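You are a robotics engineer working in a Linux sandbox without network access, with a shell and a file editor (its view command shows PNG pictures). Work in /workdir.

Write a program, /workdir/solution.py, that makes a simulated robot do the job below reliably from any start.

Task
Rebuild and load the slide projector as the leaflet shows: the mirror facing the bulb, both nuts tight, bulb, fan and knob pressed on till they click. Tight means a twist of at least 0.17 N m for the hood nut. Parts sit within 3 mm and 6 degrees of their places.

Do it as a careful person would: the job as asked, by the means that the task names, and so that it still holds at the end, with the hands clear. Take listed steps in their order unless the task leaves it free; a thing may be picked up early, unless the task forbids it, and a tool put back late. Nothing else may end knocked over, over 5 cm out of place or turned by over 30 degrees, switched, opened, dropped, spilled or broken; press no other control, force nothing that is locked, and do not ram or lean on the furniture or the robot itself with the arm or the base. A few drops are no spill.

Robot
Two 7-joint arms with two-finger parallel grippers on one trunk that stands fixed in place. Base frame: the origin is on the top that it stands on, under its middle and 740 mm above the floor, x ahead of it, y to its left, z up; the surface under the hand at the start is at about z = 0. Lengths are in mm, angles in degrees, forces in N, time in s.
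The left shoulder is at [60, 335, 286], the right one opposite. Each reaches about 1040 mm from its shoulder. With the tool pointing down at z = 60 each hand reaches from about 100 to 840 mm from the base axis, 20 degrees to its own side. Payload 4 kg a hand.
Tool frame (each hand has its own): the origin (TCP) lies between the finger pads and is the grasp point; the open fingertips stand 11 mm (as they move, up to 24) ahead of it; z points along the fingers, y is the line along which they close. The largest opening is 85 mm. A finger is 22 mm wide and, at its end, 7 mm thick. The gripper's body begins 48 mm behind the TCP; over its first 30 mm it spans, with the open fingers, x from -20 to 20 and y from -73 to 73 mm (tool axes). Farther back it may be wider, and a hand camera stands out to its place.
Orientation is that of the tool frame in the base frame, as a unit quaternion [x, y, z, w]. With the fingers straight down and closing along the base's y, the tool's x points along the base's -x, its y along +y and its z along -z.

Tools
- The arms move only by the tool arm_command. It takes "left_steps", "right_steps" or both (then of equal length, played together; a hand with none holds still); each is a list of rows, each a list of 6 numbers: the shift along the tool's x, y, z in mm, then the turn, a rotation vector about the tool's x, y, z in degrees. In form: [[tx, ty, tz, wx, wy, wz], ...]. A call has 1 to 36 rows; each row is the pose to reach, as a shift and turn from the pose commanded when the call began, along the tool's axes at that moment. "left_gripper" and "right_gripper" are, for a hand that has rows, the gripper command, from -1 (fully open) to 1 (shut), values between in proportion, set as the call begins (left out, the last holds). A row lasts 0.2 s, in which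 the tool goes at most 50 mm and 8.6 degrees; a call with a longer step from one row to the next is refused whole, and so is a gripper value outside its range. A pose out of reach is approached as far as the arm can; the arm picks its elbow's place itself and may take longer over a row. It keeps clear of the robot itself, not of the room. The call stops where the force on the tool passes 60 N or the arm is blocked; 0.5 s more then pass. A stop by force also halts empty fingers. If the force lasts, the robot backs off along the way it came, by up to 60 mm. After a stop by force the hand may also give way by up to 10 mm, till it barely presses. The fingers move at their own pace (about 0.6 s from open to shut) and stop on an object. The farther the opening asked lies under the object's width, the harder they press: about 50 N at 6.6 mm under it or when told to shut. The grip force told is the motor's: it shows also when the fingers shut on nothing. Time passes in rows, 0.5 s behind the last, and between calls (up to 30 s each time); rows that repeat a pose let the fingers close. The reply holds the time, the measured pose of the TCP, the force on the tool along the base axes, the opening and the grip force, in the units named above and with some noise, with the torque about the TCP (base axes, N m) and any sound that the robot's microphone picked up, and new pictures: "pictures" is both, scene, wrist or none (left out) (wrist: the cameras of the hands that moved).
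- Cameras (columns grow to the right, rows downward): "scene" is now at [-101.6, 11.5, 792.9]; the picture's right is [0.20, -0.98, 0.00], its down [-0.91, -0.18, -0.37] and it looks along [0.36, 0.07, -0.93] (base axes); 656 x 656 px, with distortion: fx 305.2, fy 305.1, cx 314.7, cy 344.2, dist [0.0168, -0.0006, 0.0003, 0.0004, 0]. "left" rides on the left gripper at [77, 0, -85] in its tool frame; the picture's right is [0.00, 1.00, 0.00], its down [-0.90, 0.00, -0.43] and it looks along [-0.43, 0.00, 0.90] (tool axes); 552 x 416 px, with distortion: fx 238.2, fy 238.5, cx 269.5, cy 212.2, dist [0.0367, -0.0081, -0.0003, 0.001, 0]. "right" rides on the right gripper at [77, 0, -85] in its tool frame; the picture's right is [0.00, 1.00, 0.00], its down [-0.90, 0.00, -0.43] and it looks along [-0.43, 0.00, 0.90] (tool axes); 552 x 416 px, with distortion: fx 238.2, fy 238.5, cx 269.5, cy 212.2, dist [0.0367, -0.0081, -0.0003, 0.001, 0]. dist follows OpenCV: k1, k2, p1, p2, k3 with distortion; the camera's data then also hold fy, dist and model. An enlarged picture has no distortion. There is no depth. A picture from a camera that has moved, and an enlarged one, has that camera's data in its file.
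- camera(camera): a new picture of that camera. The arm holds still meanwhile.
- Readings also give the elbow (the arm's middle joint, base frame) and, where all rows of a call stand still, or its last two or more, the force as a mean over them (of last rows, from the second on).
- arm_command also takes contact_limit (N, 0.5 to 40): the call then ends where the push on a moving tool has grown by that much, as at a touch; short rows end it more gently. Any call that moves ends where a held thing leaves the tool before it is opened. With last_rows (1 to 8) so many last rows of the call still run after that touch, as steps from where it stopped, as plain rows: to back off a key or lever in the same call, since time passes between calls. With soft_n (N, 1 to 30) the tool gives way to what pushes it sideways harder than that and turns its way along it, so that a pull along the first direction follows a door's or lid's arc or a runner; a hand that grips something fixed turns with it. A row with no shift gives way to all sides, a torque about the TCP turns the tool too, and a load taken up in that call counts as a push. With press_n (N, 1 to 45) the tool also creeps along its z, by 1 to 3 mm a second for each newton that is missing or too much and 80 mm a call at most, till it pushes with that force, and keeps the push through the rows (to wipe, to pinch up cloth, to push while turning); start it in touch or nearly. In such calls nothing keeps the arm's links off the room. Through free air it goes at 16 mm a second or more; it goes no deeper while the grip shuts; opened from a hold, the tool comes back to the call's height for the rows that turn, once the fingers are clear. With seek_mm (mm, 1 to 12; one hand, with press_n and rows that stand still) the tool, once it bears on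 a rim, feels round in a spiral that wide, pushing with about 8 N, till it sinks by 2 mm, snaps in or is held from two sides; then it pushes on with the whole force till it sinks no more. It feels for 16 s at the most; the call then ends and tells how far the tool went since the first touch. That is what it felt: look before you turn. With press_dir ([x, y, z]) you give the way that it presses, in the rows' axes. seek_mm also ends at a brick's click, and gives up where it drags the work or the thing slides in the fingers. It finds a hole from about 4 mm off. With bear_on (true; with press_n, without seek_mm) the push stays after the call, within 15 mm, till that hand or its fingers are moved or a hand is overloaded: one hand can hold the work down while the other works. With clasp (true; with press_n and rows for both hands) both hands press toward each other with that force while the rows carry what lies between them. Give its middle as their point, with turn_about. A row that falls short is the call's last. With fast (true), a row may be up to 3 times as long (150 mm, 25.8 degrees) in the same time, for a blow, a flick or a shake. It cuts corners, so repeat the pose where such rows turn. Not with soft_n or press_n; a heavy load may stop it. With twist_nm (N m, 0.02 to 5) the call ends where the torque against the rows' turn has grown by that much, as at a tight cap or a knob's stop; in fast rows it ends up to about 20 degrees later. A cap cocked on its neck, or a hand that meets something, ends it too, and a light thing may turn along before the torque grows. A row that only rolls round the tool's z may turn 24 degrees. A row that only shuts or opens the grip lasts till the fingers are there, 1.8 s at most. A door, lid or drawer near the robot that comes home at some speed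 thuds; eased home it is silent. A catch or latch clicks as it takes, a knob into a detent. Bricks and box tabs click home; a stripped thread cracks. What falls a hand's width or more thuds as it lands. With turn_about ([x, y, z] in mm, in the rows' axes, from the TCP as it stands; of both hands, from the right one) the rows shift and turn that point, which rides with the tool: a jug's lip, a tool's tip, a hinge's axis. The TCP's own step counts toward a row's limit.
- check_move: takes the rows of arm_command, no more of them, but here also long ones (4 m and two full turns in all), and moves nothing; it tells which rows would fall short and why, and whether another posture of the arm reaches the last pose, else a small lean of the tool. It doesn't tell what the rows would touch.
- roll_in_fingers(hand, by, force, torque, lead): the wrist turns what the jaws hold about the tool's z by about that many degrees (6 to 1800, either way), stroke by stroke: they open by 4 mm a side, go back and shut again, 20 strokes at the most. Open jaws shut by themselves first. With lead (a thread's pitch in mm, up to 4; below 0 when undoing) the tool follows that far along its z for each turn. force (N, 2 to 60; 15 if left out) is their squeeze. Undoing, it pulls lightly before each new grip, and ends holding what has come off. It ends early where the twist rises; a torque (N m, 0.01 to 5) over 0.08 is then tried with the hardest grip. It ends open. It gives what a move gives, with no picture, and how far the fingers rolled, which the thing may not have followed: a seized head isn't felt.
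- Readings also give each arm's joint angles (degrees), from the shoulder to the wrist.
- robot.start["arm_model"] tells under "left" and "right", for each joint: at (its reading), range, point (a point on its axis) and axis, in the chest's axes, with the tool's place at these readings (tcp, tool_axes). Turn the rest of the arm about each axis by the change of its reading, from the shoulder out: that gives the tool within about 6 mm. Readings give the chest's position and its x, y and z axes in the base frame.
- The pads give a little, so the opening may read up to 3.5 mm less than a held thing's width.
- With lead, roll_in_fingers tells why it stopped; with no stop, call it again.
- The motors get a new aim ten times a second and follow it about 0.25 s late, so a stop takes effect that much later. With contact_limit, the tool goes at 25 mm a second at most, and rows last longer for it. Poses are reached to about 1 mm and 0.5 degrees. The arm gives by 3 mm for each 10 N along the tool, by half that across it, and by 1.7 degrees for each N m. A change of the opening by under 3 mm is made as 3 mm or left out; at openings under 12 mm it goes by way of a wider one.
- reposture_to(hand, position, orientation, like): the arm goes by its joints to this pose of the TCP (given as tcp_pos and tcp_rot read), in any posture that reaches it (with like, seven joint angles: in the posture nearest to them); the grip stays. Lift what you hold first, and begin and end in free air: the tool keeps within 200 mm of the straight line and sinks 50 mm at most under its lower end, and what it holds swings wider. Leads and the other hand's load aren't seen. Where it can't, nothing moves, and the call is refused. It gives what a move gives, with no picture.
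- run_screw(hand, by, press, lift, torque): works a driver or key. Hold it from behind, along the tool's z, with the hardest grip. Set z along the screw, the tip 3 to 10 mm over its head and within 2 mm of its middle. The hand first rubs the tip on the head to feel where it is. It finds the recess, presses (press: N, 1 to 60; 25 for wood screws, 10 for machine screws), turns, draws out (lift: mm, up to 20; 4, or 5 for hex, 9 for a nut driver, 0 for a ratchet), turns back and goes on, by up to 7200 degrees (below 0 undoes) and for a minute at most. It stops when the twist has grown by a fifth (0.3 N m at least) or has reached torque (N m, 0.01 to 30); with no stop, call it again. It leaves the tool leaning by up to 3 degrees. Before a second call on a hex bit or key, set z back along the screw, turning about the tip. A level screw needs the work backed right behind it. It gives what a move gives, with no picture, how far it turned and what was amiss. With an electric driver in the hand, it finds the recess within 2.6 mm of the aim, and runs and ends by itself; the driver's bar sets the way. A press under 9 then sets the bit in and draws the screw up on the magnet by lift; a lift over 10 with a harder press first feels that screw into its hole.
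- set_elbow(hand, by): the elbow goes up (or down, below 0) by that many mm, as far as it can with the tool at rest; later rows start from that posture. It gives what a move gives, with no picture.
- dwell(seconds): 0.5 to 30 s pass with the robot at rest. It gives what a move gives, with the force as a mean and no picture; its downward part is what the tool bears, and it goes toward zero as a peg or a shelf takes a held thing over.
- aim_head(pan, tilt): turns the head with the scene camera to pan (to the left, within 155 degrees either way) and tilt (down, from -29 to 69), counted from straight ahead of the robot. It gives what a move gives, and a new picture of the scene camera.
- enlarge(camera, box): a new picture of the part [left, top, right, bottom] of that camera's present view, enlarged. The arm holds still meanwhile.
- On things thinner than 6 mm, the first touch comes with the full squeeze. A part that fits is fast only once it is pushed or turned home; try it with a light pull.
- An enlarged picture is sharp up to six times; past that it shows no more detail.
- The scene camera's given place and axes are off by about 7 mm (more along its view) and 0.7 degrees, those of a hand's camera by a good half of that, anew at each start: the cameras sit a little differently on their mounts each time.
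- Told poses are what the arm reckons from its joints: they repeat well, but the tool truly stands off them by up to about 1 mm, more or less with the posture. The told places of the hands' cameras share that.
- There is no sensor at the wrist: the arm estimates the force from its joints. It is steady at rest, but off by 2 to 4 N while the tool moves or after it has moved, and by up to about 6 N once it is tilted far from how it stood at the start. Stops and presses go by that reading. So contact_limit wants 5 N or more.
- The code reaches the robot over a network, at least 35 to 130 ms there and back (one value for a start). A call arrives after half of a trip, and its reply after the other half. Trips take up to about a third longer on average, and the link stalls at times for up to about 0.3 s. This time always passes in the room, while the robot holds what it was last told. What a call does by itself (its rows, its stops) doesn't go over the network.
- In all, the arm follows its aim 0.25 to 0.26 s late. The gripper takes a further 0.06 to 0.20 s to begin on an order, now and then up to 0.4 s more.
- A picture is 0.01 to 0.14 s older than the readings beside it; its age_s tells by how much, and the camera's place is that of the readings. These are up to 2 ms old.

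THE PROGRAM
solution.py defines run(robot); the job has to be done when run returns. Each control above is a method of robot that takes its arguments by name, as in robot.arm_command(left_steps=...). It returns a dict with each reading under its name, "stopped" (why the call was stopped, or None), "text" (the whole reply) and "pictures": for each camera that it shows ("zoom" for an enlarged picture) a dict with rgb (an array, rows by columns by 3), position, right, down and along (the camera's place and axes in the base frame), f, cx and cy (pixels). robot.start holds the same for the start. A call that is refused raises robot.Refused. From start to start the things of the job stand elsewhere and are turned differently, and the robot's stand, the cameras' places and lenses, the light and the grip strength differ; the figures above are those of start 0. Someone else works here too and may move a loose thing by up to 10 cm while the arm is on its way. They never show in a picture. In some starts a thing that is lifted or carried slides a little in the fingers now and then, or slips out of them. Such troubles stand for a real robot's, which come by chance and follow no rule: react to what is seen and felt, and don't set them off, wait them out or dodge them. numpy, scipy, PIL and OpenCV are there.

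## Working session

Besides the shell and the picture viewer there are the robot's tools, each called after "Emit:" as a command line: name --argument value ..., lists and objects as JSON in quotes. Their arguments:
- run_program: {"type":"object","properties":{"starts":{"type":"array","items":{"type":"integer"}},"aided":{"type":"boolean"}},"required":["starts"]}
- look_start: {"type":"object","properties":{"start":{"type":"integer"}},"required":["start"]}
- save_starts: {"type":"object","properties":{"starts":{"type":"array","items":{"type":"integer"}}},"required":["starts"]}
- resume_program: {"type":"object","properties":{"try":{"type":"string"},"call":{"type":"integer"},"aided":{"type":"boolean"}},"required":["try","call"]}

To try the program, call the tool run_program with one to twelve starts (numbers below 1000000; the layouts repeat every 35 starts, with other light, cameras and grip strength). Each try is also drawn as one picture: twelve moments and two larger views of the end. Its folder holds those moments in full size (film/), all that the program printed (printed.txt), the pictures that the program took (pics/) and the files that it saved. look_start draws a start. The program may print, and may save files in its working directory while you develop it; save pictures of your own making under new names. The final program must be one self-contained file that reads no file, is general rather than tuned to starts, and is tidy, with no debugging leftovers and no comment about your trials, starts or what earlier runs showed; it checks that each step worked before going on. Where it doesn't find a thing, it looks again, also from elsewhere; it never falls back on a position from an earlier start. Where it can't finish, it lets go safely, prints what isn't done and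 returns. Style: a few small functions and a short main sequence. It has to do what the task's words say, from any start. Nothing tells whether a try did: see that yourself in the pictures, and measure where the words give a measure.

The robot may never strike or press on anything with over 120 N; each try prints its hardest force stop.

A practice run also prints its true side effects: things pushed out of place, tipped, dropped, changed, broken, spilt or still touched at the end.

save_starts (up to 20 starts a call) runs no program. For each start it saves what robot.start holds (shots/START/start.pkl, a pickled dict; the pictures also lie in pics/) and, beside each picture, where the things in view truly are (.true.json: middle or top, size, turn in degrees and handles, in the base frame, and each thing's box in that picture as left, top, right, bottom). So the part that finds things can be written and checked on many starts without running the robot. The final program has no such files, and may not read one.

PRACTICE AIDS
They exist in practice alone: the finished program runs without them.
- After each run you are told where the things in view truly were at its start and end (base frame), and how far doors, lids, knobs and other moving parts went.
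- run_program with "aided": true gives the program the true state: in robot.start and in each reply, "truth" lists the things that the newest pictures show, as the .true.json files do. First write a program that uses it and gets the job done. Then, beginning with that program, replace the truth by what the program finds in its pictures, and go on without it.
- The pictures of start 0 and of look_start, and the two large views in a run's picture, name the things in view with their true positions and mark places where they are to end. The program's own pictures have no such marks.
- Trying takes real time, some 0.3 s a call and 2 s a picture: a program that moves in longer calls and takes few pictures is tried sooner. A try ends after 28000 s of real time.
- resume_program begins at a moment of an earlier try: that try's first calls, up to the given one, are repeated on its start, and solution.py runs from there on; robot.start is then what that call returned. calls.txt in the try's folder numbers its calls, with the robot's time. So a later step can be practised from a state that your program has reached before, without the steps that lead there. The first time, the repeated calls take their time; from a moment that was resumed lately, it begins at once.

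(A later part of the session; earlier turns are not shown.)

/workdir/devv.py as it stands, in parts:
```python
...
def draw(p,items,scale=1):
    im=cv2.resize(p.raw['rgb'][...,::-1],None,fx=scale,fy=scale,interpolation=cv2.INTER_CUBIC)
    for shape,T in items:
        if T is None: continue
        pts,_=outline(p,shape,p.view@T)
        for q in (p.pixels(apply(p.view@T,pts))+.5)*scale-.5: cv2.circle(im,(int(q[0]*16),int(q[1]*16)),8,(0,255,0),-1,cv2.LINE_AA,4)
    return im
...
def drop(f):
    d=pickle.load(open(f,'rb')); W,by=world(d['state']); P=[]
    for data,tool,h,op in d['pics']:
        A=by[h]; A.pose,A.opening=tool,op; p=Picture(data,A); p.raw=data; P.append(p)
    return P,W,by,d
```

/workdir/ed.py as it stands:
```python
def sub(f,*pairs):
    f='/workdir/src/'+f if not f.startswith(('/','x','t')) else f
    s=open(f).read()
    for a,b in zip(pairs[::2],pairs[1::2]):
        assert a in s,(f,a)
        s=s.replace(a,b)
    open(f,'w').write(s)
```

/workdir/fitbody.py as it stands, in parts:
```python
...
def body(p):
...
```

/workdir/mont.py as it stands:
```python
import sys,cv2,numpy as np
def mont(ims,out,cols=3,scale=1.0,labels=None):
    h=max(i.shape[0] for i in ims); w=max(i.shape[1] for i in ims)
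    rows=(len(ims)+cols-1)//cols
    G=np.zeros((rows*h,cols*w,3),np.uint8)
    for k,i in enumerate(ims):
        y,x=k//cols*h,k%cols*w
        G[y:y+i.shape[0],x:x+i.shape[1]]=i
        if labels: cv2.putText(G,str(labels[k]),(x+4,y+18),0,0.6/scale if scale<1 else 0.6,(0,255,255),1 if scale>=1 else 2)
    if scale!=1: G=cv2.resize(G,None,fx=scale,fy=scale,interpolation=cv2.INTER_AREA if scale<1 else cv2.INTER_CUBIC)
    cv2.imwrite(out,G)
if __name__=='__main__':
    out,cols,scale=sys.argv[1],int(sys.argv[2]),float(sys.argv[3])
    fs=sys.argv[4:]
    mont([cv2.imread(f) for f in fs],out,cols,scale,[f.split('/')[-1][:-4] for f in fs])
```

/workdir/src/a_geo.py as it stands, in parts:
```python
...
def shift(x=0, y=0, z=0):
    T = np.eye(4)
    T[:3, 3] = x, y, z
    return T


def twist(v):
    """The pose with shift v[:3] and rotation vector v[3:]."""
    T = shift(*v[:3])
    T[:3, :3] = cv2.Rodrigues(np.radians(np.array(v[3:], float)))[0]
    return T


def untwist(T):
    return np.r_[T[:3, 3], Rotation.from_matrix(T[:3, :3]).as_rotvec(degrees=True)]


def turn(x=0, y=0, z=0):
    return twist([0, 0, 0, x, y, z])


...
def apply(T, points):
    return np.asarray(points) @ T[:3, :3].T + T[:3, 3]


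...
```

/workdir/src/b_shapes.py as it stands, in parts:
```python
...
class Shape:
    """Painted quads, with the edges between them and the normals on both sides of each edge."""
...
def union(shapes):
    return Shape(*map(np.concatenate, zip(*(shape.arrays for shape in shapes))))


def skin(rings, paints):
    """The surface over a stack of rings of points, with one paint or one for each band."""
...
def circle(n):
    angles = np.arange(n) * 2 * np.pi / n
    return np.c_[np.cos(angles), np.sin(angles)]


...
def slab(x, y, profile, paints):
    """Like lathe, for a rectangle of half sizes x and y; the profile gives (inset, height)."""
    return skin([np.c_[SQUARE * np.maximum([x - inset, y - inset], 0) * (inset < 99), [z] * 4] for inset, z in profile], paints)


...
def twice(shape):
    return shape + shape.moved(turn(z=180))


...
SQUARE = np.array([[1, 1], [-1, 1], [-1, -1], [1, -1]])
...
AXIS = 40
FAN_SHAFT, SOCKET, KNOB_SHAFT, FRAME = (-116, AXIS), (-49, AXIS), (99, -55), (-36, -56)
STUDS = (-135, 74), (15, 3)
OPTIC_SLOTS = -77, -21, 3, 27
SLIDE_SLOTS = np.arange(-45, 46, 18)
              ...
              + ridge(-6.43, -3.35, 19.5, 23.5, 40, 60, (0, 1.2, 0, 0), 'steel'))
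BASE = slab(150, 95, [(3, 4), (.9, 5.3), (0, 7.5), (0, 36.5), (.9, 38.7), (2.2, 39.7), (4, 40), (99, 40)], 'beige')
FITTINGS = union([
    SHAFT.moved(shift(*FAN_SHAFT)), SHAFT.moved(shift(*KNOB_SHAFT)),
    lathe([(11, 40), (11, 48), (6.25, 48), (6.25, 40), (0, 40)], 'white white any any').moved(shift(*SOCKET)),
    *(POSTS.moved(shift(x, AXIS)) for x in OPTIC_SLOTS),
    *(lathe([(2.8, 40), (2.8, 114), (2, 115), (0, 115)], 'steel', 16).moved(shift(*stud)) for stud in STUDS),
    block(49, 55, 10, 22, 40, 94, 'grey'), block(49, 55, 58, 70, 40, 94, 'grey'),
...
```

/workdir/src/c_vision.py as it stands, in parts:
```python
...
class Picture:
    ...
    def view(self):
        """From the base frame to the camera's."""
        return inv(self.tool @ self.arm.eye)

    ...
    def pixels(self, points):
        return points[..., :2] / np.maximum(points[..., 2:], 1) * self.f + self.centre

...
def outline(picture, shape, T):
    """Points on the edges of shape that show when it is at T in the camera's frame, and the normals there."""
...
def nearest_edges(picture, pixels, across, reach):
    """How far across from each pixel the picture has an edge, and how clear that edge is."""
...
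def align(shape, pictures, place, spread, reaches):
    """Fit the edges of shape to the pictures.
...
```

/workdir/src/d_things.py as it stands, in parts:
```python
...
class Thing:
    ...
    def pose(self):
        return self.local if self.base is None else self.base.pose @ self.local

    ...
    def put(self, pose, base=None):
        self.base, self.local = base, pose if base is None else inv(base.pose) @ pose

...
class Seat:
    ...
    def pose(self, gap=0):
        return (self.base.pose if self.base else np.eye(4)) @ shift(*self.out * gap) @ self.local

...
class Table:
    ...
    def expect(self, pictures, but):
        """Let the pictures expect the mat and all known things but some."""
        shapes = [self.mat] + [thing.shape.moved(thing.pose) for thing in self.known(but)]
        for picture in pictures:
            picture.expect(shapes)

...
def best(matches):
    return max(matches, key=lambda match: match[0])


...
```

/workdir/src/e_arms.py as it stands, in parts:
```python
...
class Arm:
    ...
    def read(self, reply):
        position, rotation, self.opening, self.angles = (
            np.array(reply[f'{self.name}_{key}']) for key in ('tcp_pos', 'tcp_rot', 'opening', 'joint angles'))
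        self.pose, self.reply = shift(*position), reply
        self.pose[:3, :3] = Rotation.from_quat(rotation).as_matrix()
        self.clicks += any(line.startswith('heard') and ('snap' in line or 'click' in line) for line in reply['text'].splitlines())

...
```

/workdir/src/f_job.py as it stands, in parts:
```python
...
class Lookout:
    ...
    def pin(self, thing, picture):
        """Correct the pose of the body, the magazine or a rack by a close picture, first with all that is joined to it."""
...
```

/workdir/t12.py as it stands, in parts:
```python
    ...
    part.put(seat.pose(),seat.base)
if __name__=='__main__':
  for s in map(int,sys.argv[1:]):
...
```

View /workdir/tmp/m.jpg

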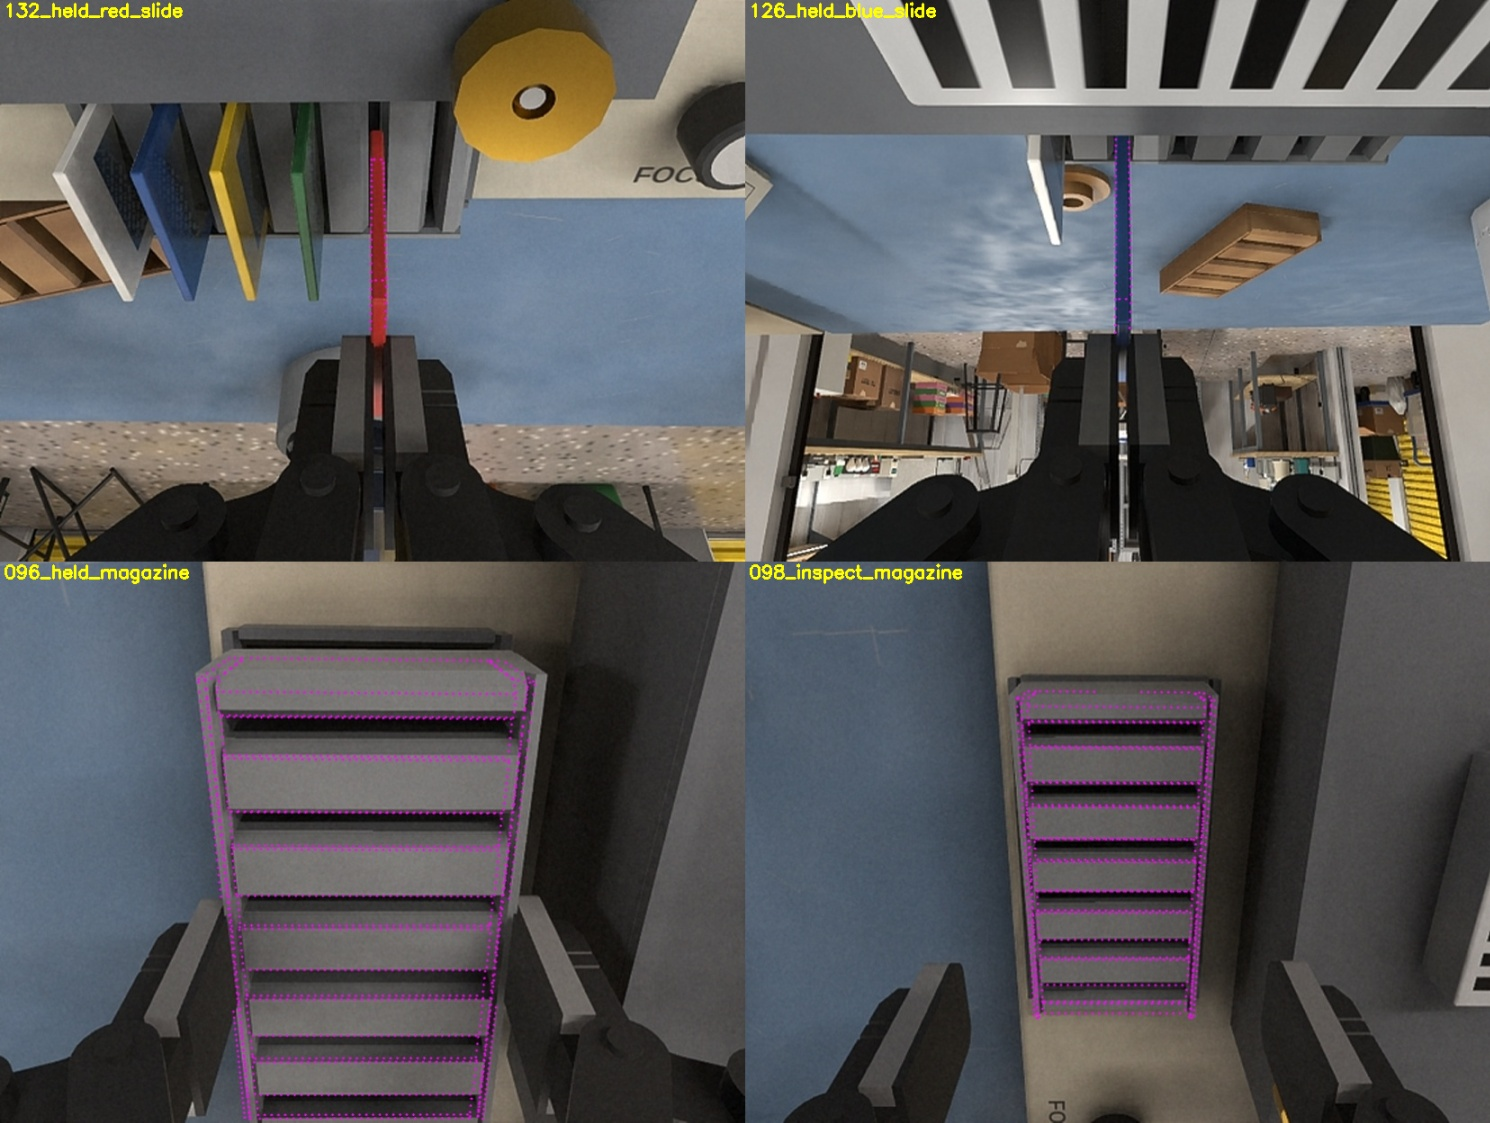

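```bash
cd /workdir; cat devv.py; echo ----; cat t23.py; echo ----; cat t29.py; cat ed.py
```

```text
import pickle,sys,time,glob
sys.path.insert(0,'/workdir')
np=__import__('numpy'); np.set_printoptions(suppress=True,precision=2,linewidth=200)
HOOKS={}
def log(*a,**k):
    if a[0] in HOOKS: HOOKS[a[0]](*a[1:],**k)
def truth(*a): pass
for f in sorted(glob.glob('/workdir/src/[a-f]_*.py')): exec(compile(open(f).read(),f,'exec'))
from mont import mont
CAMERA = shift(77, 0, -85) @ turn(y=-25.55) @ turn(z=90)
class FakeArm:
    def __init__(s,h): s.hand=h; s.eye=CAMERA.copy(); s.opening=85
def load(s):
    V,tr=pickle.load(open(f'/workdir/runs/01{0 if s<2 else 1}_start{s}/views.pkl','rb'))
    arms={h:FakeArm(h) for h in ('left','right')}; P=[]; truth={}
    for v in V:
        for t in v[5] or []: truth[(t['name'],tuple(t['centre']))]=t
        if v[1]=='scene': continue
        A=arms[v[1]]; A.pose=v[2]; p=Picture(v[4],A); p.name=v[0]; p.raw=v[4]; P.append(p)
    for A in arms.values(): A.mat=mat_tone([p for p in P if p.arm is A and p.name=='survey'])
    for t in tr['start']: truth[(t['name'],tuple(t['centre']))]=t
    return arms,P,list(truth.values())
def draw(p,items,scale=1):
    im=cv2.resize(p.raw['rgb'][...,::-1],None,fx=scale,fy=scale,interpolation=cv2.INTER_CUBIC)
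    for shape,T in items:
        if T is None: continue
        pts,_=outline(p,shape,p.view@T)
        for q in (p.pixels(apply(p.view@T,pts))+.5)*scale-.5: cv2.circle(im,(int(q[0]*16),int(q[1]*16)),8,(0,255,0),-1,cv2.LINE_AA,4)
    return im
def dbg(f):
    d=pickle.load(open(f,'rb')); A=FakeArm('x'); A.eye,A.mat,A.opening,A.pose=d['eye'],d['mat'],d['opening'],d['tool']
    p=Picture(d['data'],A); p.raw=d['data']; W=Table(); st=d['state']
    by={x.name:x for x in (*W.loose,*W.optics,*W.slides)}
    for h,v in st['arms'].items(): by[h]=FakeArm(h); by[h].pose=v[2]
    for n,(b,l) in st['things'].items(): by[n].base,by[n].local=by.get(b),l
    W.low,W.high=st['low'],st['high']; W.mat=union(patch(25, 25, 'mat').moved(shift(*corner + [25, 25, -1])) for corner in grid(W.low - 10, W.high - 20, 50).reshape(-1, 3))
    return p,W,d['pose'],by
def world(st):
    W=Table(); by={x.name:x for x in (*W.loose,*W.optics,*W.slides)}
    for h,v in st['arms'].items(): by[h]=FakeArm(h); by[h].eye,by[h].mat,by[h].pose=v
    for n,(b,l) in st['things'].items(): by[n].base,by[n].local=by.get(b),(l@ALONG_X if n=='lens' and l is not None and 'v2' not in st else l)
    W.low,W.high=st['low'],st['high']; W.mat=union(patch(25, 25, 'mat').moved(shift(*corner + [25, 25, -1])) for corner in grid(W.low - 10, W.high - 20, 50).reshape(-1, 3))
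    return W,by
def drop(f):
    d=pickle.load(open(f,'rb')); W,by=world(d['state']); P=[]
    for data,tool,h,op in d['pics']:
        A=by[h]; A.pose,A.opening=tool,op; p=Picture(data,A); p.raw=data; P.append(p)
    return P,W,by,d
----
from devv import *
exec(open('src/f_job.py').read())
import collections
D=collections.defaultdict(list); ims=[]
for f in sorted(glob.glob(f'runs/021_start[{sys.argv[1]}]/dbg/*held*.pkl')):
    p,W,pose,by=dbg(f); name=f.split('held_')[1][:-4].replace('_',' '); part=by[name]
    st=pickle.load(open(f,'rb'))['state']
    if by['lens'].local is not None: by['lens'].local=by['lens'].local@ALONG_X
    arm=part.base; 
    W.expect([p],[part]); t0=time.process_time()
    m,T=fit_held(part,arm.pose@shift(z=fingertip(p.arm.opening)-5),p); ch=untwist(inv(arm.pose)@T@inv(part.local))
    d=(inv(arm.pose)@T)[:3,3]-part.local[:3,3]
    D[name.split()[-1]].append(m)
    if m<.8 or norm(d)>1 or norm(ch[3:])>2.5:
        print(f[9:-4],round(m,2),d.round(1),ch[3:].round(1),round(time.process_time()-t0,1)); ims.append(draw(p,[(part.shape,T)],2)[250:750,300:800])
for k in D: print(k,len(D[k]),np.percentile(D[k],[0,10,50,90]).round(2))
mont([cv2.resize(i,(300,300),interpolation=cv2.INTER_AREA) for i in ims[:24]],f'tmp/m{sys.argv[1]}.jpg',6)
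----
import sys; from devv import *
for s in sys.argv[1:]:
  fs=sorted(glob.glob(f'runs/022_start{s}/dbg/*.pkl')); ims=[]
  for a,b in zip(fs,fs[1:]):
    if 'held' not in a or 'pin_body' not in b or (s=='36' and int(a.split('/')[-1][:3])>75): continue
    if not any(k in a for k in ('hood','slide','lens','nut','knob')): continue
    P,W,by,d=drop(a); p=P[0]; thing=W.body
    for x in (W.magazine,*W.slides):
        if x.base is W.seats[x].base: x.local=min(W.seats[x].local@EITHER_WAY,key=lambda T:norm(T-x.local))
    ref=[t for t in d['truth'] if 'body' in t['name']]
    start=at([*thing.pose[:2,3],0],thing.pose); out=[]
    W.expect([p],[thing]); shape=W.figure(thing); t=time.time()
    fits = [level(shape, start @ shift(*nudge), [p]) for nudge in [(0, 0), *1.8 * circle(6), *3.6 * circle(12)]]
    poses=np.array([f[1] for f in fits]); sh=np.array([f[0] for f in fits]); sc=sh-norm(poses[:,:3,3]-start[:3,3],axis=1)/60
    keep=[]
    for i in np.argsort(-sc):
        if all(norm(poses[i][:3,3]-poses[j][:3,3])>1.2 for j in keep): keep.append(i)
    out.append(' | '.join('%.2f %s'%(sh[i],untwist(poses[i])[[0,1,2,5]].round(1)) for i in keep[:2]))
    t=time.time()-t
    far=max(level(shape, start @ shift(31,47) @ turn(z=7) @ shift(*nudge), [p])[0] for nudge in [(0, 0), *3.6 * circle(12)])
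    thing.put(poses[keep[0]]); own=W.magazine if 'slide' in a else thing
    p.expect([o.shape.moved(o.pose) for o in W.known() if o is not own])
    s2,p2=level(own.shape,own.pose,[p])
    print(s,a.split('/')[-1][:14],p.arm.hand[0],*out,'%.1fs far %.2f own %.2f'%(t,far,s2),untwist(inv(own.pose)@p2)[[0,1,2,5]].round(1),flush=True)
  print([(t['centre'],t['yaw']) for t in ref])
def sub(f,*pairs):
    f='/workdir/src/'+f if not f.startswith(('/','x','t')) else f
    s=open(f).read()
    for a,b in zip(pairs[::2],pairs[1::2]):
        assert a in s,(f,a)
        s=s.replace(a,b)
    open(f,'w').write(s)
```

```bash
cd /workdir; python3 - <<'E'
from ed import sub
sub('b_shapes.py',
"BASE = slab(150, 95, [(3, 4), (.9, 5.3), (0, 7.5), (0, 36.5), (.9, 38.7), (2.2, 39.7), (4, 40), (99, 40)], 'beige')",
"""BASE = skin([np.c_[(np.repeat(SQUARE, 4, 0) * [146, 91] + r * circle(12)[(np.arange(16) - np.arange(16) // 4) % 12]) * (r > 0), [z] * 16]
             for r, z in [(1, 4), (3.1, 5.3), (4, 7.5), (4, 36.5), (3.1, 38.7), (1.8, 39.7), (.1, 40), (0, 40)]], 'beige')""")
E
cat > t31.py <<'E'
# pin errors against truth
import sys; from devv import *
from scipy.optimize import least_squares
exec(open('src/f_job.py').read())
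OLD=slab(150, 95, [(3, 4), (.9, 5.3), (0, 7.5), (0, 36.5), (.9, 38.7), (2.2, 39.7), (4, 40), (99, 40)], 'beige')
def truebody(tr):
    b=[t for t in tr if 'body' in t['name']]
    if not b: return None
    b=b[0]; T=shift(*b['centre'][:2])@turn(z=b['yaw'])
    pts=[((0,0),b['centre'][:2])]
    for t in tr:
        c=apply(inv(T),t['centre'])
        for loc in (FAN_SHAFT,SOCKET,KNOB_SHAFT,*STUDS,*[(x,AXIS) for x in OPTIC_SLOTS]):
            if norm(c[:2]-loc)<2.5 and 45<c[2]<115 and t.get('tilt',0)<3: pts.append((loc,t['centre'][:2]))
    A,B=np.array(pts,float).transpose(1,0,2)
    r=least_squares(lambda x:np.r_[(apply(shift(*x[:2])@turn(z=x[2]),np.c_[A,0*A[:,0]])[:,:2]-B).ravel(),x[2]-b['yaw']],[*b['centre'][:2],b['yaw']]).x
    return shift(*r[:2])@turn(z=r[2])
class L(Lookout):
    def __init__(s,W): s.table=W
if __name__=='__main__':
  for run in sys.argv[1:]:
    fs=sorted(glob.glob(f'runs/{run}/dbg/*.pkl'))
    for a,b in zip(fs,fs[1:]):
        if 'held' not in a or '_pin_' not in b: continue
        if not any(k in a for k in ('hood','lens','nut','knob','magazine','white','red','fan','heat')): continue
        out=[]
        for base in (OLD,BASE):
            P,W,by,d=drop(a); T=truebody(d['truth'])
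            if T is None: break
            part=by[a.split('held_')[1][:-4].replace('_',' ')]; seat=W.seats[part]
            W.body.shape=base+FITTINGS; W.body.put(T); want=seat.pose()
            try: L(W).pin(seat.base,P[0]); e=untwist(inv(T)@seat.pose()@inv(want)@T); out.append(((seat.pose()-want)[:3,3]@T[:3,:3]).round(1).tolist()+[round(e[5],1)])
            except Trouble: out.append('T')
        print(run[-2:],a.split('/')[-1][:16].ljust(16),*[str(o).ljust(26) for o in out],flush=True)
E
export OMP_NUM_THREADS=1; (python3 t31.py 023_start40 023_start41 > tmp/a.txt &  python3 t31.py 023_start42 023_start43 023_start44 > tmp/b.txt; wait); cat tmp/a.txt tmp/b.txt | grep "lens\|maga\|knob\|white"
```

```text
40 081_held_knob.pk [-1.1, 3.9, -0.9, np.float64(0.9)] [-1.1, 3.9, -1.0, np.float64(0.9)]
40 083_held_knob.pk [-1.1, 4.4, -1.1, np.float64(0.8)] [-1.1, 4.3, -1.0, np.float64(0.8)]
40 086_held_lens.pk [-1.4, 1.7, -0.2, np.float64(0.6)] [-1.4, 1.7, -0.2, np.float64(0.6)]
40 088_held_lens.pk [-1.3, -0.4, 0.0, np.float64(0.3)] [-1.3, -0.4, 0.0, np.float64(0.3)]
40 094_held_magazin [0.6, 1.8, 0.6, np.float64(0.4)] [0.6, 1.8, 0.6, np.float64(0.4)]
40 096_held_magazin [1.2, 2.2, 0.3, np.float64(0.6)] [1.2, 2.2, 0.3, np.float64(0.6)]
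40 112_held_white_s [0.2, 1.2, 0.3, np.float64(0.1)] [0.2, 1.2, 0.3, np.float64(0.1)]
40 114_held_white_s [2.0, 1.7, 1.9, np.float64(0.1)] [2.0, 1.6, 1.8, np.float64(0.1)]
41 074_held_knob.pk [0.0, 0.3, -0.4, np.float64(0.5)] [0.0, 0.4, -0.4, np.float64(0.5)]
41 076_held_knob.pk [0.4, 0.6, 0.2, np.float64(0.5)] [0.4, 0.6, 0.2, np.float64(0.4)]
41 087_held_lens.pk [-1.1, -0.9, -0.2, np.float64(0.8)] [-0.9, -0.9, -0.3, np.float64(0.7)]
41 089_held_lens.pk [-0.7, -2.9, 0.1, np.float64(0.4)] [-1.1, -1.1, -0.1, np.float64(0.5)]
41 098_held_magazin [-0.3, 2.4, -0.6, np.float64(-0.0)] [-0.3, 2.5, -0.6, np.float64(-0.0)]
41 100_held_magazin [-0.1, 0.1, 0.6, np.float64(-0.1)] [-0.1, 0.2, 0.7, np.float64(-0.1)]
41 104_held_white_s [0.5, -1.3, -1.0, np.float64(-0.1)] [0.5, -1.3, -1.0, np.float64(-0.1)]
41 106_held_white_s [-1.3, 0.6, 1.5, np.float64(0.2)] [-1.3, 0.6, 1.5, np.float64(0.2)]
42 058_held_knob.pk [-0.6, 0.2, 0.5, np.float64(-0.6)] [-0.6, 0.2, 0.5, np.float64(-0.6)]
42 060_held_knob.pk [-0.6, 0.3, 0.4, np.float64(-0.5)] [-0.6, 0.2, 0.4, np.float64(-0.5)]
42 065_held_lens.pk [-2.2, 0.1, -0.7, np.float64(0.6)] [-2.2, 0.1, -0.7, np.float64(0.6)]
42 067_held_lens.pk [-2.0, -0.4, -0.4, np.float64(0.5)] [-1.9, -0.3, -0.3, np.float64(0.5)]
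43 060_held_knob.pk [-0.8, -0.1, -0.2, np.float64(-0.2)] [-0.8, -0.0, -0.1, np.float64(-0.2)]
43 062_held_knob.pk [-0.8, -0.5, -0.9, np.float64(-0.2)] [-0.8, -0.5, -0.9, np.float64(-0.2)]
43 065_held_lens.pk [-0.4, 0.2, 0.1, np.float64(-0.3)] [-0.4, 0.2, 0.1, np.float64(-0.3)]
43 067_held_lens.pk [-0.7, 0.5, 0.4, np.float64(-0.2)] [-0.7, 0.5, 0.4, np.float64(-0.2)]
43 071_held_magazin [-0.1, -0.3, -0.5, np.float64(-0.2)] [-0.1, -0.3, -0.5, np.float64(-0.2)]
43 073_held_magazin [-0.1, -0.5, -0.1, np.float64(-0.3)] [-0.1, -0.5, -0.1, np.float64(-0.3)]
43 077_held_white_s [1.7, -0.4, 0.7, np.float64(0.5)] [1.7, -0.6, 0.6, np.float64(0.5)]
43 079_held_white_s [1.6, -0.1, 0.4, np.float64(0.3)] [1.6, -0.1, 0.4, np.float64(0.3)]
44 068_held_knob.pk [0.6, 0.6, -0.7, np.float64(-0.1)] [0.7, 0.6, -0.5, np.float64(-0.1)]
44 070_held_knob.pk [0.2, 1.3, -1.2, np.float64(-0.4)] [0.2, 1.3, -1.1, np.float64(-0.4)]
44 073_held_lens.pk [-0.2, 0.2, 0.0, np.float64(-0.3)] [-0.2, 0.2, 0.0, np.float64(-0.4)]
44 075_held_lens.pk [0.4, -0.5, -3.3, np.float64(-0.5)] [-0.1, 0.2, 0.1, np.float64(-0.4)]
44 079_held_magazin [-0.2, -0.3, 0.2, np.float64(-0.3)] [-0.2, -0.2, 0.0, np.float64(-0.2)]
44 081_held_magazin [-0.0, -0.4, -0.0, np.float64(-0.3)] [-0.0, -0.4, 0.0, np.float64(-0.3)]
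44 092_held_white_s [-1.0, 0.1, 0.4, np.float64(-0.4)] [-1.1, 0.1, 0.2, np.float64(-0.4)]
44 094_held_white_s [-1.0, 0.3, 0.3, np.float64(-0.4)] [-1.0, 0.3, 0.3, np.float64(-0.4)]
```

```bash
cd /workdir; grep -h calibrate runs/023*/log.txt | sed 's/  */ /g'; ./lg 023_start40 'checkpoint front_nut' | sed '/checkpoint knob/q' | cut -c1-130; python3 mont.py tmp/m.jpg 2 .9 runs/023_start40/dbg/082_*.jpg runs/023_start40/dbg/084_*.jpg runs/023_start40/dbg/095_*.jpg runs/023_start40/dbg/093_*.jpg
```

```text
calibrate right 6 0.74 [-0.32 2.88 5.67 0.19 -0.18 0.28] [284.1 96.9 0.1 -0. -0. 179.2] 
calibrate left 6 0.76 [-4.23 1.29 2.11 -0.42 0.42 0.05] [283.4 97.2 1.2 -0. -0. 179. ] 
calibrate right 6 0.69 [ 0.83 3. -0.78 0.56 0.32 -0.18] [247.6 55.9 -0.4 -0. 0. 176.5] 
calibrate left 6 0.79 [-0.95 -1.41 -3.96 0.07 0.11 0.11] [247.3 56.9 0.5 -0. 0. 175.8] 
calibrate right 6 0.77 [-1.71 -0.31 0.61 0.19 0.25 -0.16] [312.2 -32.6 0.6 0. 0. -89.4] 
calibrate left 6 0.74 [ 1. -2.44 2.04 0.23 0.03 -0.67] [311.9 -32.8 -0.4 0. 0. -88.9] 
calibrate right 6 0.75 [-4.14 0.34 -4.91 0.08 -0.25 0.74] [288. 186.1 -0. 0. 0. -88.5] 
calibrate left 6 0.74 [ 3.09 2.21 2.05 -0.02 0.16 -0.03] [287.8 186.3 -0.6 0. 0. -87.4] 
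calibrate right 5 0.78 [-0.74 0.71 -4.74 -0.11 -0.22 0.27] [377.8 166.2 -0. 0. 0. -86.6] 
calibrate left 6 0.74 [ 0.75 1.22 -9.54 0.12 0.43 -0.32] [377.5 165.6 -0.3 0. 0. -85.8] 
calibrate right 6 0.76 [-3.54 3.58 -2.71 -0.29 -0.22 0.54] [ 319.5 90.2 -0.3 0. 0. -179.4] 
calibrate left 6 0.73 [ 2.16 -1.51 -5.34 0.04 -0.45 0.23] [ 319.3 90.3 -0.1 0. 0. -179.2] 
==== checkpoint front_nut call 436 cpu 200.50 
plan knob 1.54 0.00 right 0 0 
refit knob 1.23 [-0.39 -0.37 -0.1 ] [-0. -0.01 -1.38] [78]
DROP knob 0.20 [ 441.7 -229.6 42.7 0. -0. -178. ] 
trouble knob it slipped out of the fingers (practice) [] 
locate knob 1.36 2.40 [ 443.4 -228.3 0.9 -0.5 -0.9 -178.1] [79]
match knob 1.36 [ 443.4 -228.3 0.9 -0.5 -0.9 -178.1] 
marks knob [0.] 
plan knob 2.63 0.59 right 2 0 
refit knob 1.41 [ 0.45 -0.83 -0.01] [ 0.02 -0.01 0.28] [80]
held knob 1.07 [-0.82 1.06 0.41 0.43 1. -0.16] [81]
there body 0.50 [-1.89 2.14 -0.93 0.1 ] 
pin body 0.62 [-0.09 -0.09 -0.1 0.06] [82]
held knob 1.07 [ 0.12 0.08 0.07 -0.08 -0.69 0.04] [83]
there body 0.60 [ 0.08 0.29 -0.86 0.03] 
pin body 0.63 [ 0.05 0.28 -0.17 -0.1 ] [84]
gap knob 2.91 [ 0.15 -1.78 2.91] False 
press 16 2.64 0 
press 30 1.24 1 
==== checkpoint knob call 478 cpu 211.98 
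```

View /workdir/tmp/m.jpg

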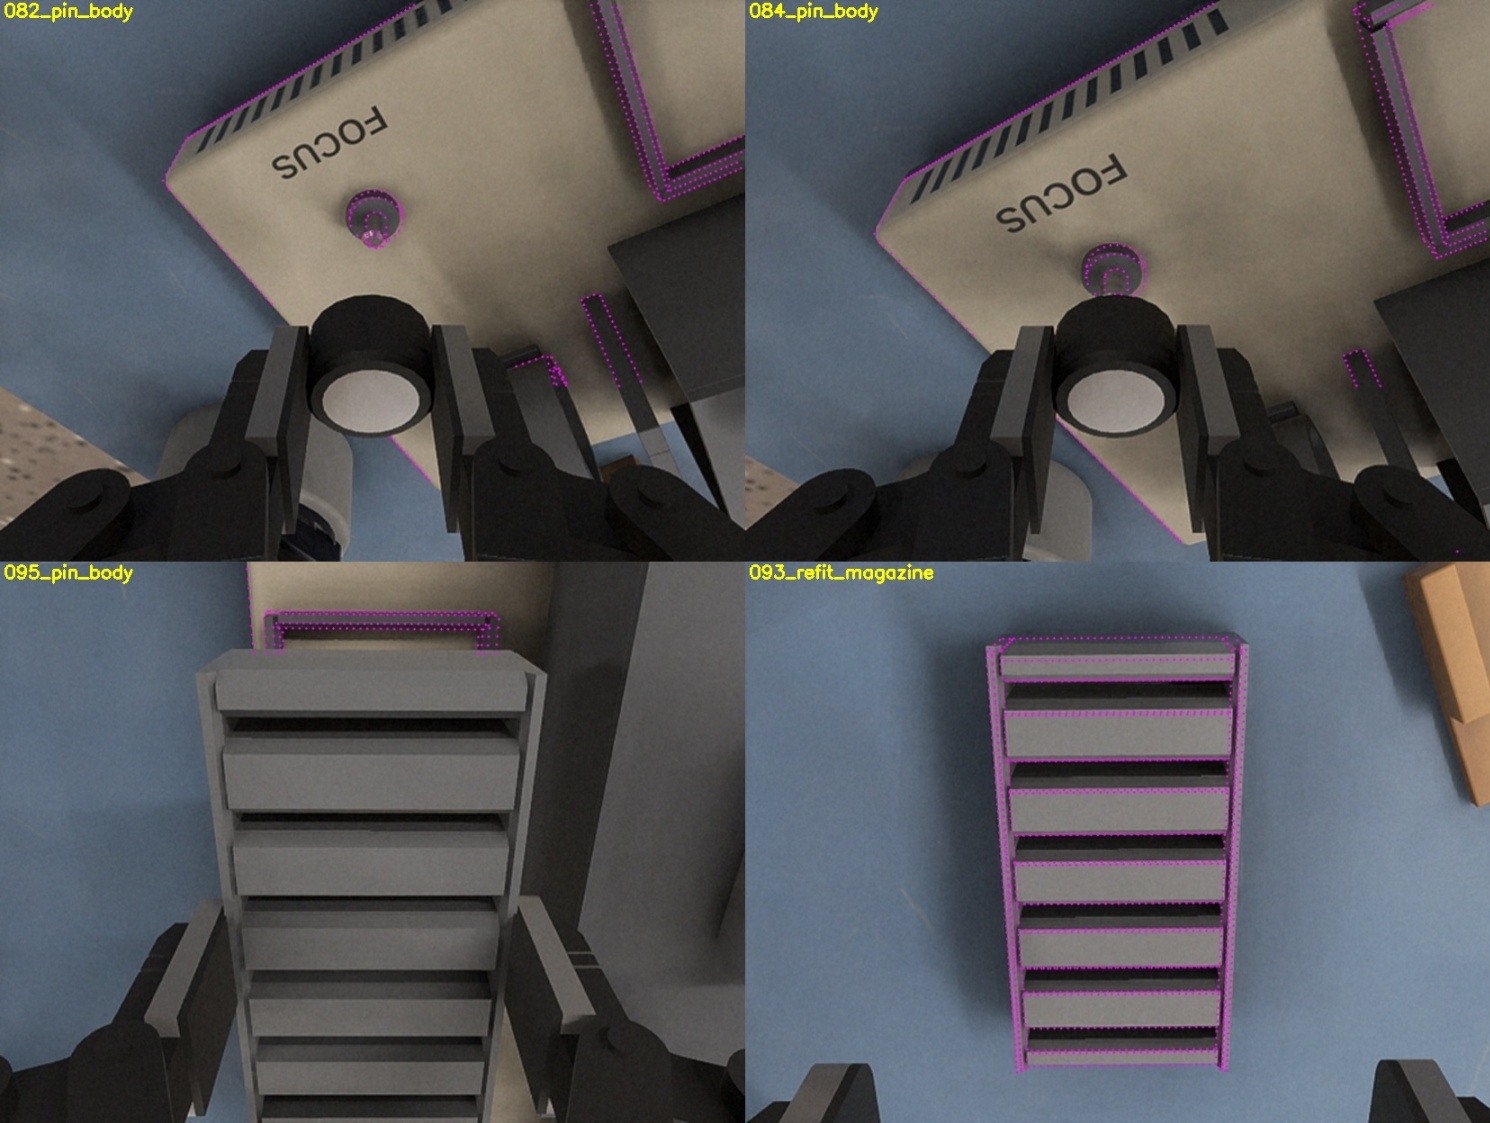

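```bash
cd /workdir; grep -h "refit magazine" runs/02[23]*/log.txt | sed 's/  */ /g'; cat > t32.py <<'E'
import sys; from devv import *
fs=sorted(glob.glob('runs/02[23]*/dbg/*refit_magazine.pkl')+glob.glob('runs/02[23]*/dbg/*inspect_magazine.pkl')+glob.glob('runs/02[23]*/dbg/*held_magazine.pkl'))
ims=[]
for f in fs:
    if 'start44' in f or 'start38' in f:
        P,W,by,d=drop(f); p=P[0]; T=d['pose']
        c=p.pixels(apply(p.view@T,W.magazine.shape.corners)); lo=c.min(0).astype(int)-12; lo=np.maximum(lo,0)
        im=draw(p,[(W.magazine.shape,T)],4); raw=draw(p,[],4)
        ims+= [x[lo[1]*4:lo[1]*4+500,lo[0]*4:lo[0]*4+500] for x in (raw,im)]
mont([cv2.resize(i,(500,500)) for i in ims[:6]+ims[-4:-2]],'tmp/m.jpg',4)
E
python3 t32.py
```

```text
refit magazine 1.19 [-0.19 1.07 2.12] [-0.02 -0. 0.03] [91]
refit magazine 1.25 [1.1 0.94 1.13] [-0.02 -0. -0.04] [93]
refit magazine 1.17 [0.63 0.18 0.7 ] [ 0.01 -0. -0.28] [79]
refit magazine 0.94 [-0.25 2.12 -0.85] [-0.03 0.02 -0.19] [91]
refit magazine 1.18 [-1.4 -3.04 -1.94] [ 0.06 -0.02 0.72] [93]
refit magazine 1.27 [-0.98 -0.93 -1.13] [ 0.04 -0.02 -0.2 ] [97]
refit magazine 1.15 [-0.28 -0.79 -1.82] [ 0.07 -0.02 -0.41] [70]
refit magazine 1.16 [ 0.6 -1.34 -1.73] [ 0.07 0. -0.44] [78]
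```

View /workdir/tmp/m.jpg

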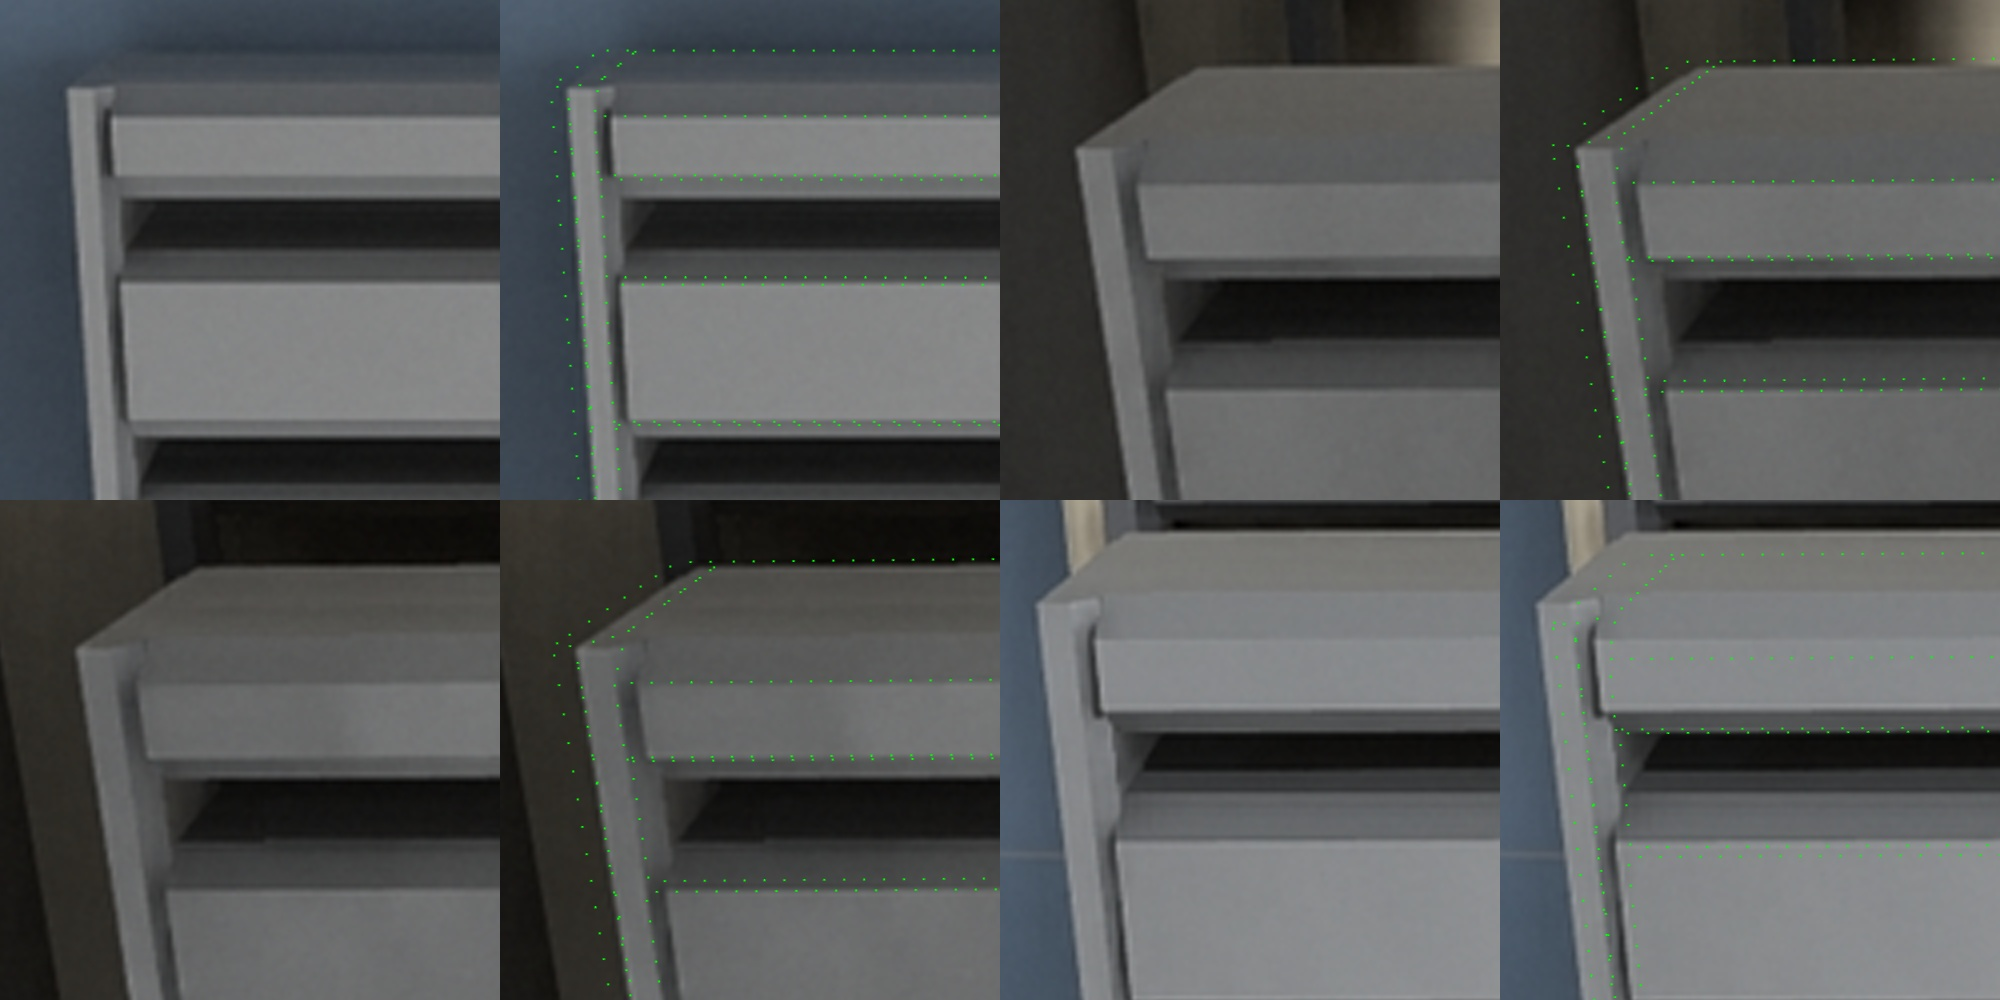

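```bash
cd /workdir; grep -h -A8 "refit magazine" runs/02[23]*/log.txt | grep "gripper': 1.0" | sed 's/.*F\[/F[/' | cut -c1-40; cat > t33.py <<'E'
import sys; from devv import *
def ridge2(x0,x1,y0,y1,z0,z1,bev,h,paint):
    foot = np.array([x0, x1, y0, y1], float); top = foot + np.multiply(bev, [1, -1, 1, -1])
    levels = (foot, z0), (foot, z1 - h), (top, z1), (np.repeat([x0 + x1, y0 + y1], 2) / 2, z1)
    s=skin([np.c_[r[[1, 0, 0, 1]], r[[3, 3, 2, 2]], [z] * 4] for r, z in levels], paint)
    return Shape(*s.arrays[:5],(s.sides[:,0]*s.sides[:,1]).sum(1)<.97)
def mag(L,W,H,t,wb,wh,g,b,h,Hd,slots=SLIDE_SLOTS):
    ends = np.r_[-L, np.repeat(slots, 2) + np.tile([-g, g], len(slots)), L].reshape(-1, 2)
    return union(ridge2(a, c, t-W, W-t, 0, Hd, (b, b, 0, 0),h, 'pale') for a, c in ends) + twice(ridge2(-L, L, W - t, W, 0, H, (0, 0, wb, 0),wh, 'pale'))
fs=sorted(glob.glob('runs/02[23]*/dbg/*refit_magazine.pkl')+glob.glob('runs/02[23]*/dbg/*inspect_magazine.pkl')+glob.glob('runs/02[23]*/dbg/*held_magazine.pkl')[::2])
names='L W H t wb wh g b h Hd'.split(); x=np.array([55,28.55,26,3,1,2,1.9,2,3.2,26.])
data=[]
def fit(shape,T,p,reaches):
    s,_,share=align(shape,[p],lambda s,p:p.view@T@twist(s),[2,2,2,.5,.5,1],reaches); return share,T@twist(s)
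for f in fs:
    P,W,by,d=drop(f); p=P[0]; W.expect([p],[W.magazine]); m=mag(*x)
    sh,T=best(fit(m,d['pose']@shift(a,b,c),p,(1.5,1,.7)) for a in (-1.5,0,1.5) for b in (-1.2,0,1.2) for c in (-2,0,2))
    data.append([p,T]); print(f[5:-4],round(sh,2),untwist(inv(d['pose'])@T).round(1),T[2,3].round(1),flush=True)
def score(x):
    m=mag(*x); tot=0;n=0
    for p,T in data:
        pts,across=outline(p,m,p.view@T); seen=apply(p.view@T,pts); off,clear=nearest_edges(p,p.pixels(seen),across,3)
        tot+=(clear*np.exp(-(off/1)**2)).sum()/len(off)
    return tot/len(data)
for rnd in range(4):
    for i in range(len(x)):
        c=[x+np.eye(len(x))[i]*s for s in (-.6,-.3,-.1,0,.1,.3,.6)]
        x=max(c,key=score)
    m=mag(*x)
    for r in data: r[1]=fit(m,r[1],r[0],(1,.7,.5))[1]
    print(dict(zip(names,x.round(2).tolist())),score(x),[round(float(T[2,3]),1) for _,T in data],flush=True)
ims=[]
for p,T in data[::5][:4]:
    c=p.pixels(apply(p.view@T,m.corners)); lo=np.maximum(c.min(0).astype(int)-12,0)
    ims+=[draw(p,[(m,T)],4)[lo[1]*4:lo[1]*4+500,lo[0]*4:lo[0]*4+500]]
mont([cv2.resize(i,(500,500)) for i in ims],'tmp/m.jpg',4)
E
OMP_NUM_THREADS=1 python3 t33.py
```

```text
F[0.3, -0.4, 0.9] o56.9 q[ 17  32  -7 12
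F[0.9, -0.3, -1.5] o56.9 q[ 61  42 -33 1
F[-0.2, 0.8, -0.3] o57.2 q[ 23  33 -10 1
F[-1.3, -1.0, 2.2] o57.4 q[ 34  31   6 1
F[-0.2, 0.8, 0.2] o56.8 q[-26  39   9 10
F[0.1, -0.1, 1.2] o57.1 q[ 37  36  -6 11
F[0.7, -2.3, -0.4] o57.1 q[ 11  33   1 1
022_start35/dbg/091_refit_magazine 0.9 [ 0.  -1.  -1.3 -0.  -0.2 -0. ] 0.5
022_start35/dbg/094_held_magazine 0.9 [ 0.4 -0.8 -0.7  0.  -0.4  0.2] 60.7
022_start35/dbg/096_inspect_magazine 0.87 [-0.5 -1.6  0.6  0.   0.5 -0.1] 40.6
022_start37/dbg/093_refit_magazine 0.91 [ 0.3 -1.  -1.3 -0.   0.  -0. ] -0.2
022_start37/dbg/094_held_magazine 0.79 [-0.   0.  -0.3 -0.  -0.   0. ] 98.8
022_start37/dbg/098_inspect_magazine 0.85 [ 0.2 -0.  -0.4  0.   0.   0. ] 39.5
022_start38/dbg/079_refit_magazine 0.92 [-0.2 -0.9 -1.8  0.1  0.  -0. ] -0.8
022_start38/dbg/082_held_magazine 0.88 [ 0.6  0.8 -0.8 -0.1 -0.5 -0.1] 61.2
022_start38/dbg/084_inspect_magazine 0.88 [-0.3 -0.8 -1.9  0.1  0.1 -0. ] 39.3
023_start40/dbg/091_refit_magazine 0.96 [ 2.2 -0.2  1.9  0.  -0.1  0. ] 1.0
023_start40/dbg/093_refit_magazine 0.93 [ 1.4 -0.3  1.3 -0.  -0.  -0. ] 0.2
023_start40/dbg/094_held_magazine 0.87 [-2.4  1.2  2.3  0.3  1.2  0.3] 100.8
023_start40/dbg/098_inspect_magazine 0.6 [-1.2  0.3  1.  -0.2  0.4  0. ] 40.6
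023_start41/dbg/097_refit_magazine 0.94 [ 1.8 -0.1  2.4 -0.1 -0.1  0.2] 1.4
023_start41/dbg/100_held_magazine 0.88 [-2.9 -0.3  2.7  0.4  1.6  0.4] 63.6
023_start41/dbg/102_inspect_magazine 0.73 [-1.3 -1.5  1.4 -0.  -0.3 -0. ] 40.9
023_start43/dbg/070_refit_magazine 0.92 [ 1.5 -0.3  1.6 -0.2  0.1 -0. ] 0.0
023_start43/dbg/071_held_magazine 0.85 [-1.9 -0.2  1.7 -0.2  0.7 -0.2] 101.2
023_start43/dbg/075_inspect_magazine 0.87 [-1.3 -1.6  1.5  0.  -0.2 -0. ] 40.4
023_start44/dbg/078_refit_magazine 0.92 [ 1.5 -0.2  1.6 -0.1  0.1  0. ] 0.1
023_start44/dbg/079_held_magazine 0.91 [-2.  -0.1  1.8  0.   0.7  0. ] 100.8
023_start44/dbg/083_inspect_magazine 0.93 [-0.1  0.  -0.1  0.   0.1 -0. ] 40.3
{'L': 55.0, 'W': 28.55, 'H': 26.1, 't': 3.0, 'wb': 1.1, 'wh': 2.6, 'g': 1.8, 'b': 2.0, 'h': 3.1, 'Hd': 26.0} 0.822002774483056 [0.4, 60.7, 40.5, -0.3, 98.7, 39.5, -0.9, 61.1, 39.2, 1.0, 0.2, 100.8, 41.0, 1.3, 63.6, 41.2, 0.0, 101.2, 40.3, 0.1, 100.7, 40.3]
{'L': 55.0, 'W': 28.55, 'H': 26.1, 't': 3.0, 'wb': 1.1, 'wh': 3.2, 'g': 1.8, 'b': 2.0, 'h': 3.1, 'Hd': 26.0} 0.8238546290320922 [0.4, 60.7, 40.6, -0.3, 98.7, 39.5, -0.9, 61.1, 39.2, 1.0, 0.2, 100.8, 41.3, 1.3, 63.6, 41.3, 0.0, 101.2, 40.3, 0.1, 100.7, 40.3]
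{'L': 55.0, 'W': 28.55, 'H': 26.0, 't': 3.0, 'wb': 1.1, 'wh': 3.2, 'g': 1.8, 'b': 2.0, 'h': 3.1, 'Hd': 26.0} 0.8250713657956187 [0.4, 60.7, 40.6, -0.3, 98.7, 39.5, -0.9, 61.1, 39.2, 1.0, 0.2, 100.9, 41.7, 1.3, 63.7, 41.4, 0.0, 101.2, 40.3, 0.1, 100.8, 40.4]
{'L': 55.0, 'W': 28.55, 'H': 26.0, 't': 3.0, 'wb': 1.1, 'wh': 3.8, 'g': 1.8, 'b': 2.0, 'h': 3.1, 'Hd': 26.0} 0.8277016062755117 [0.4, 60.7, 40.6, -0.2, 98.7, 39.6, -0.9, 61.1, 39.2, 1.1, 0.2, 100.8, 42.1, 1.3, 63.7, 41.4, 0.1, 101.2, 40.3, 0.1, 100.8, 40.4]
```

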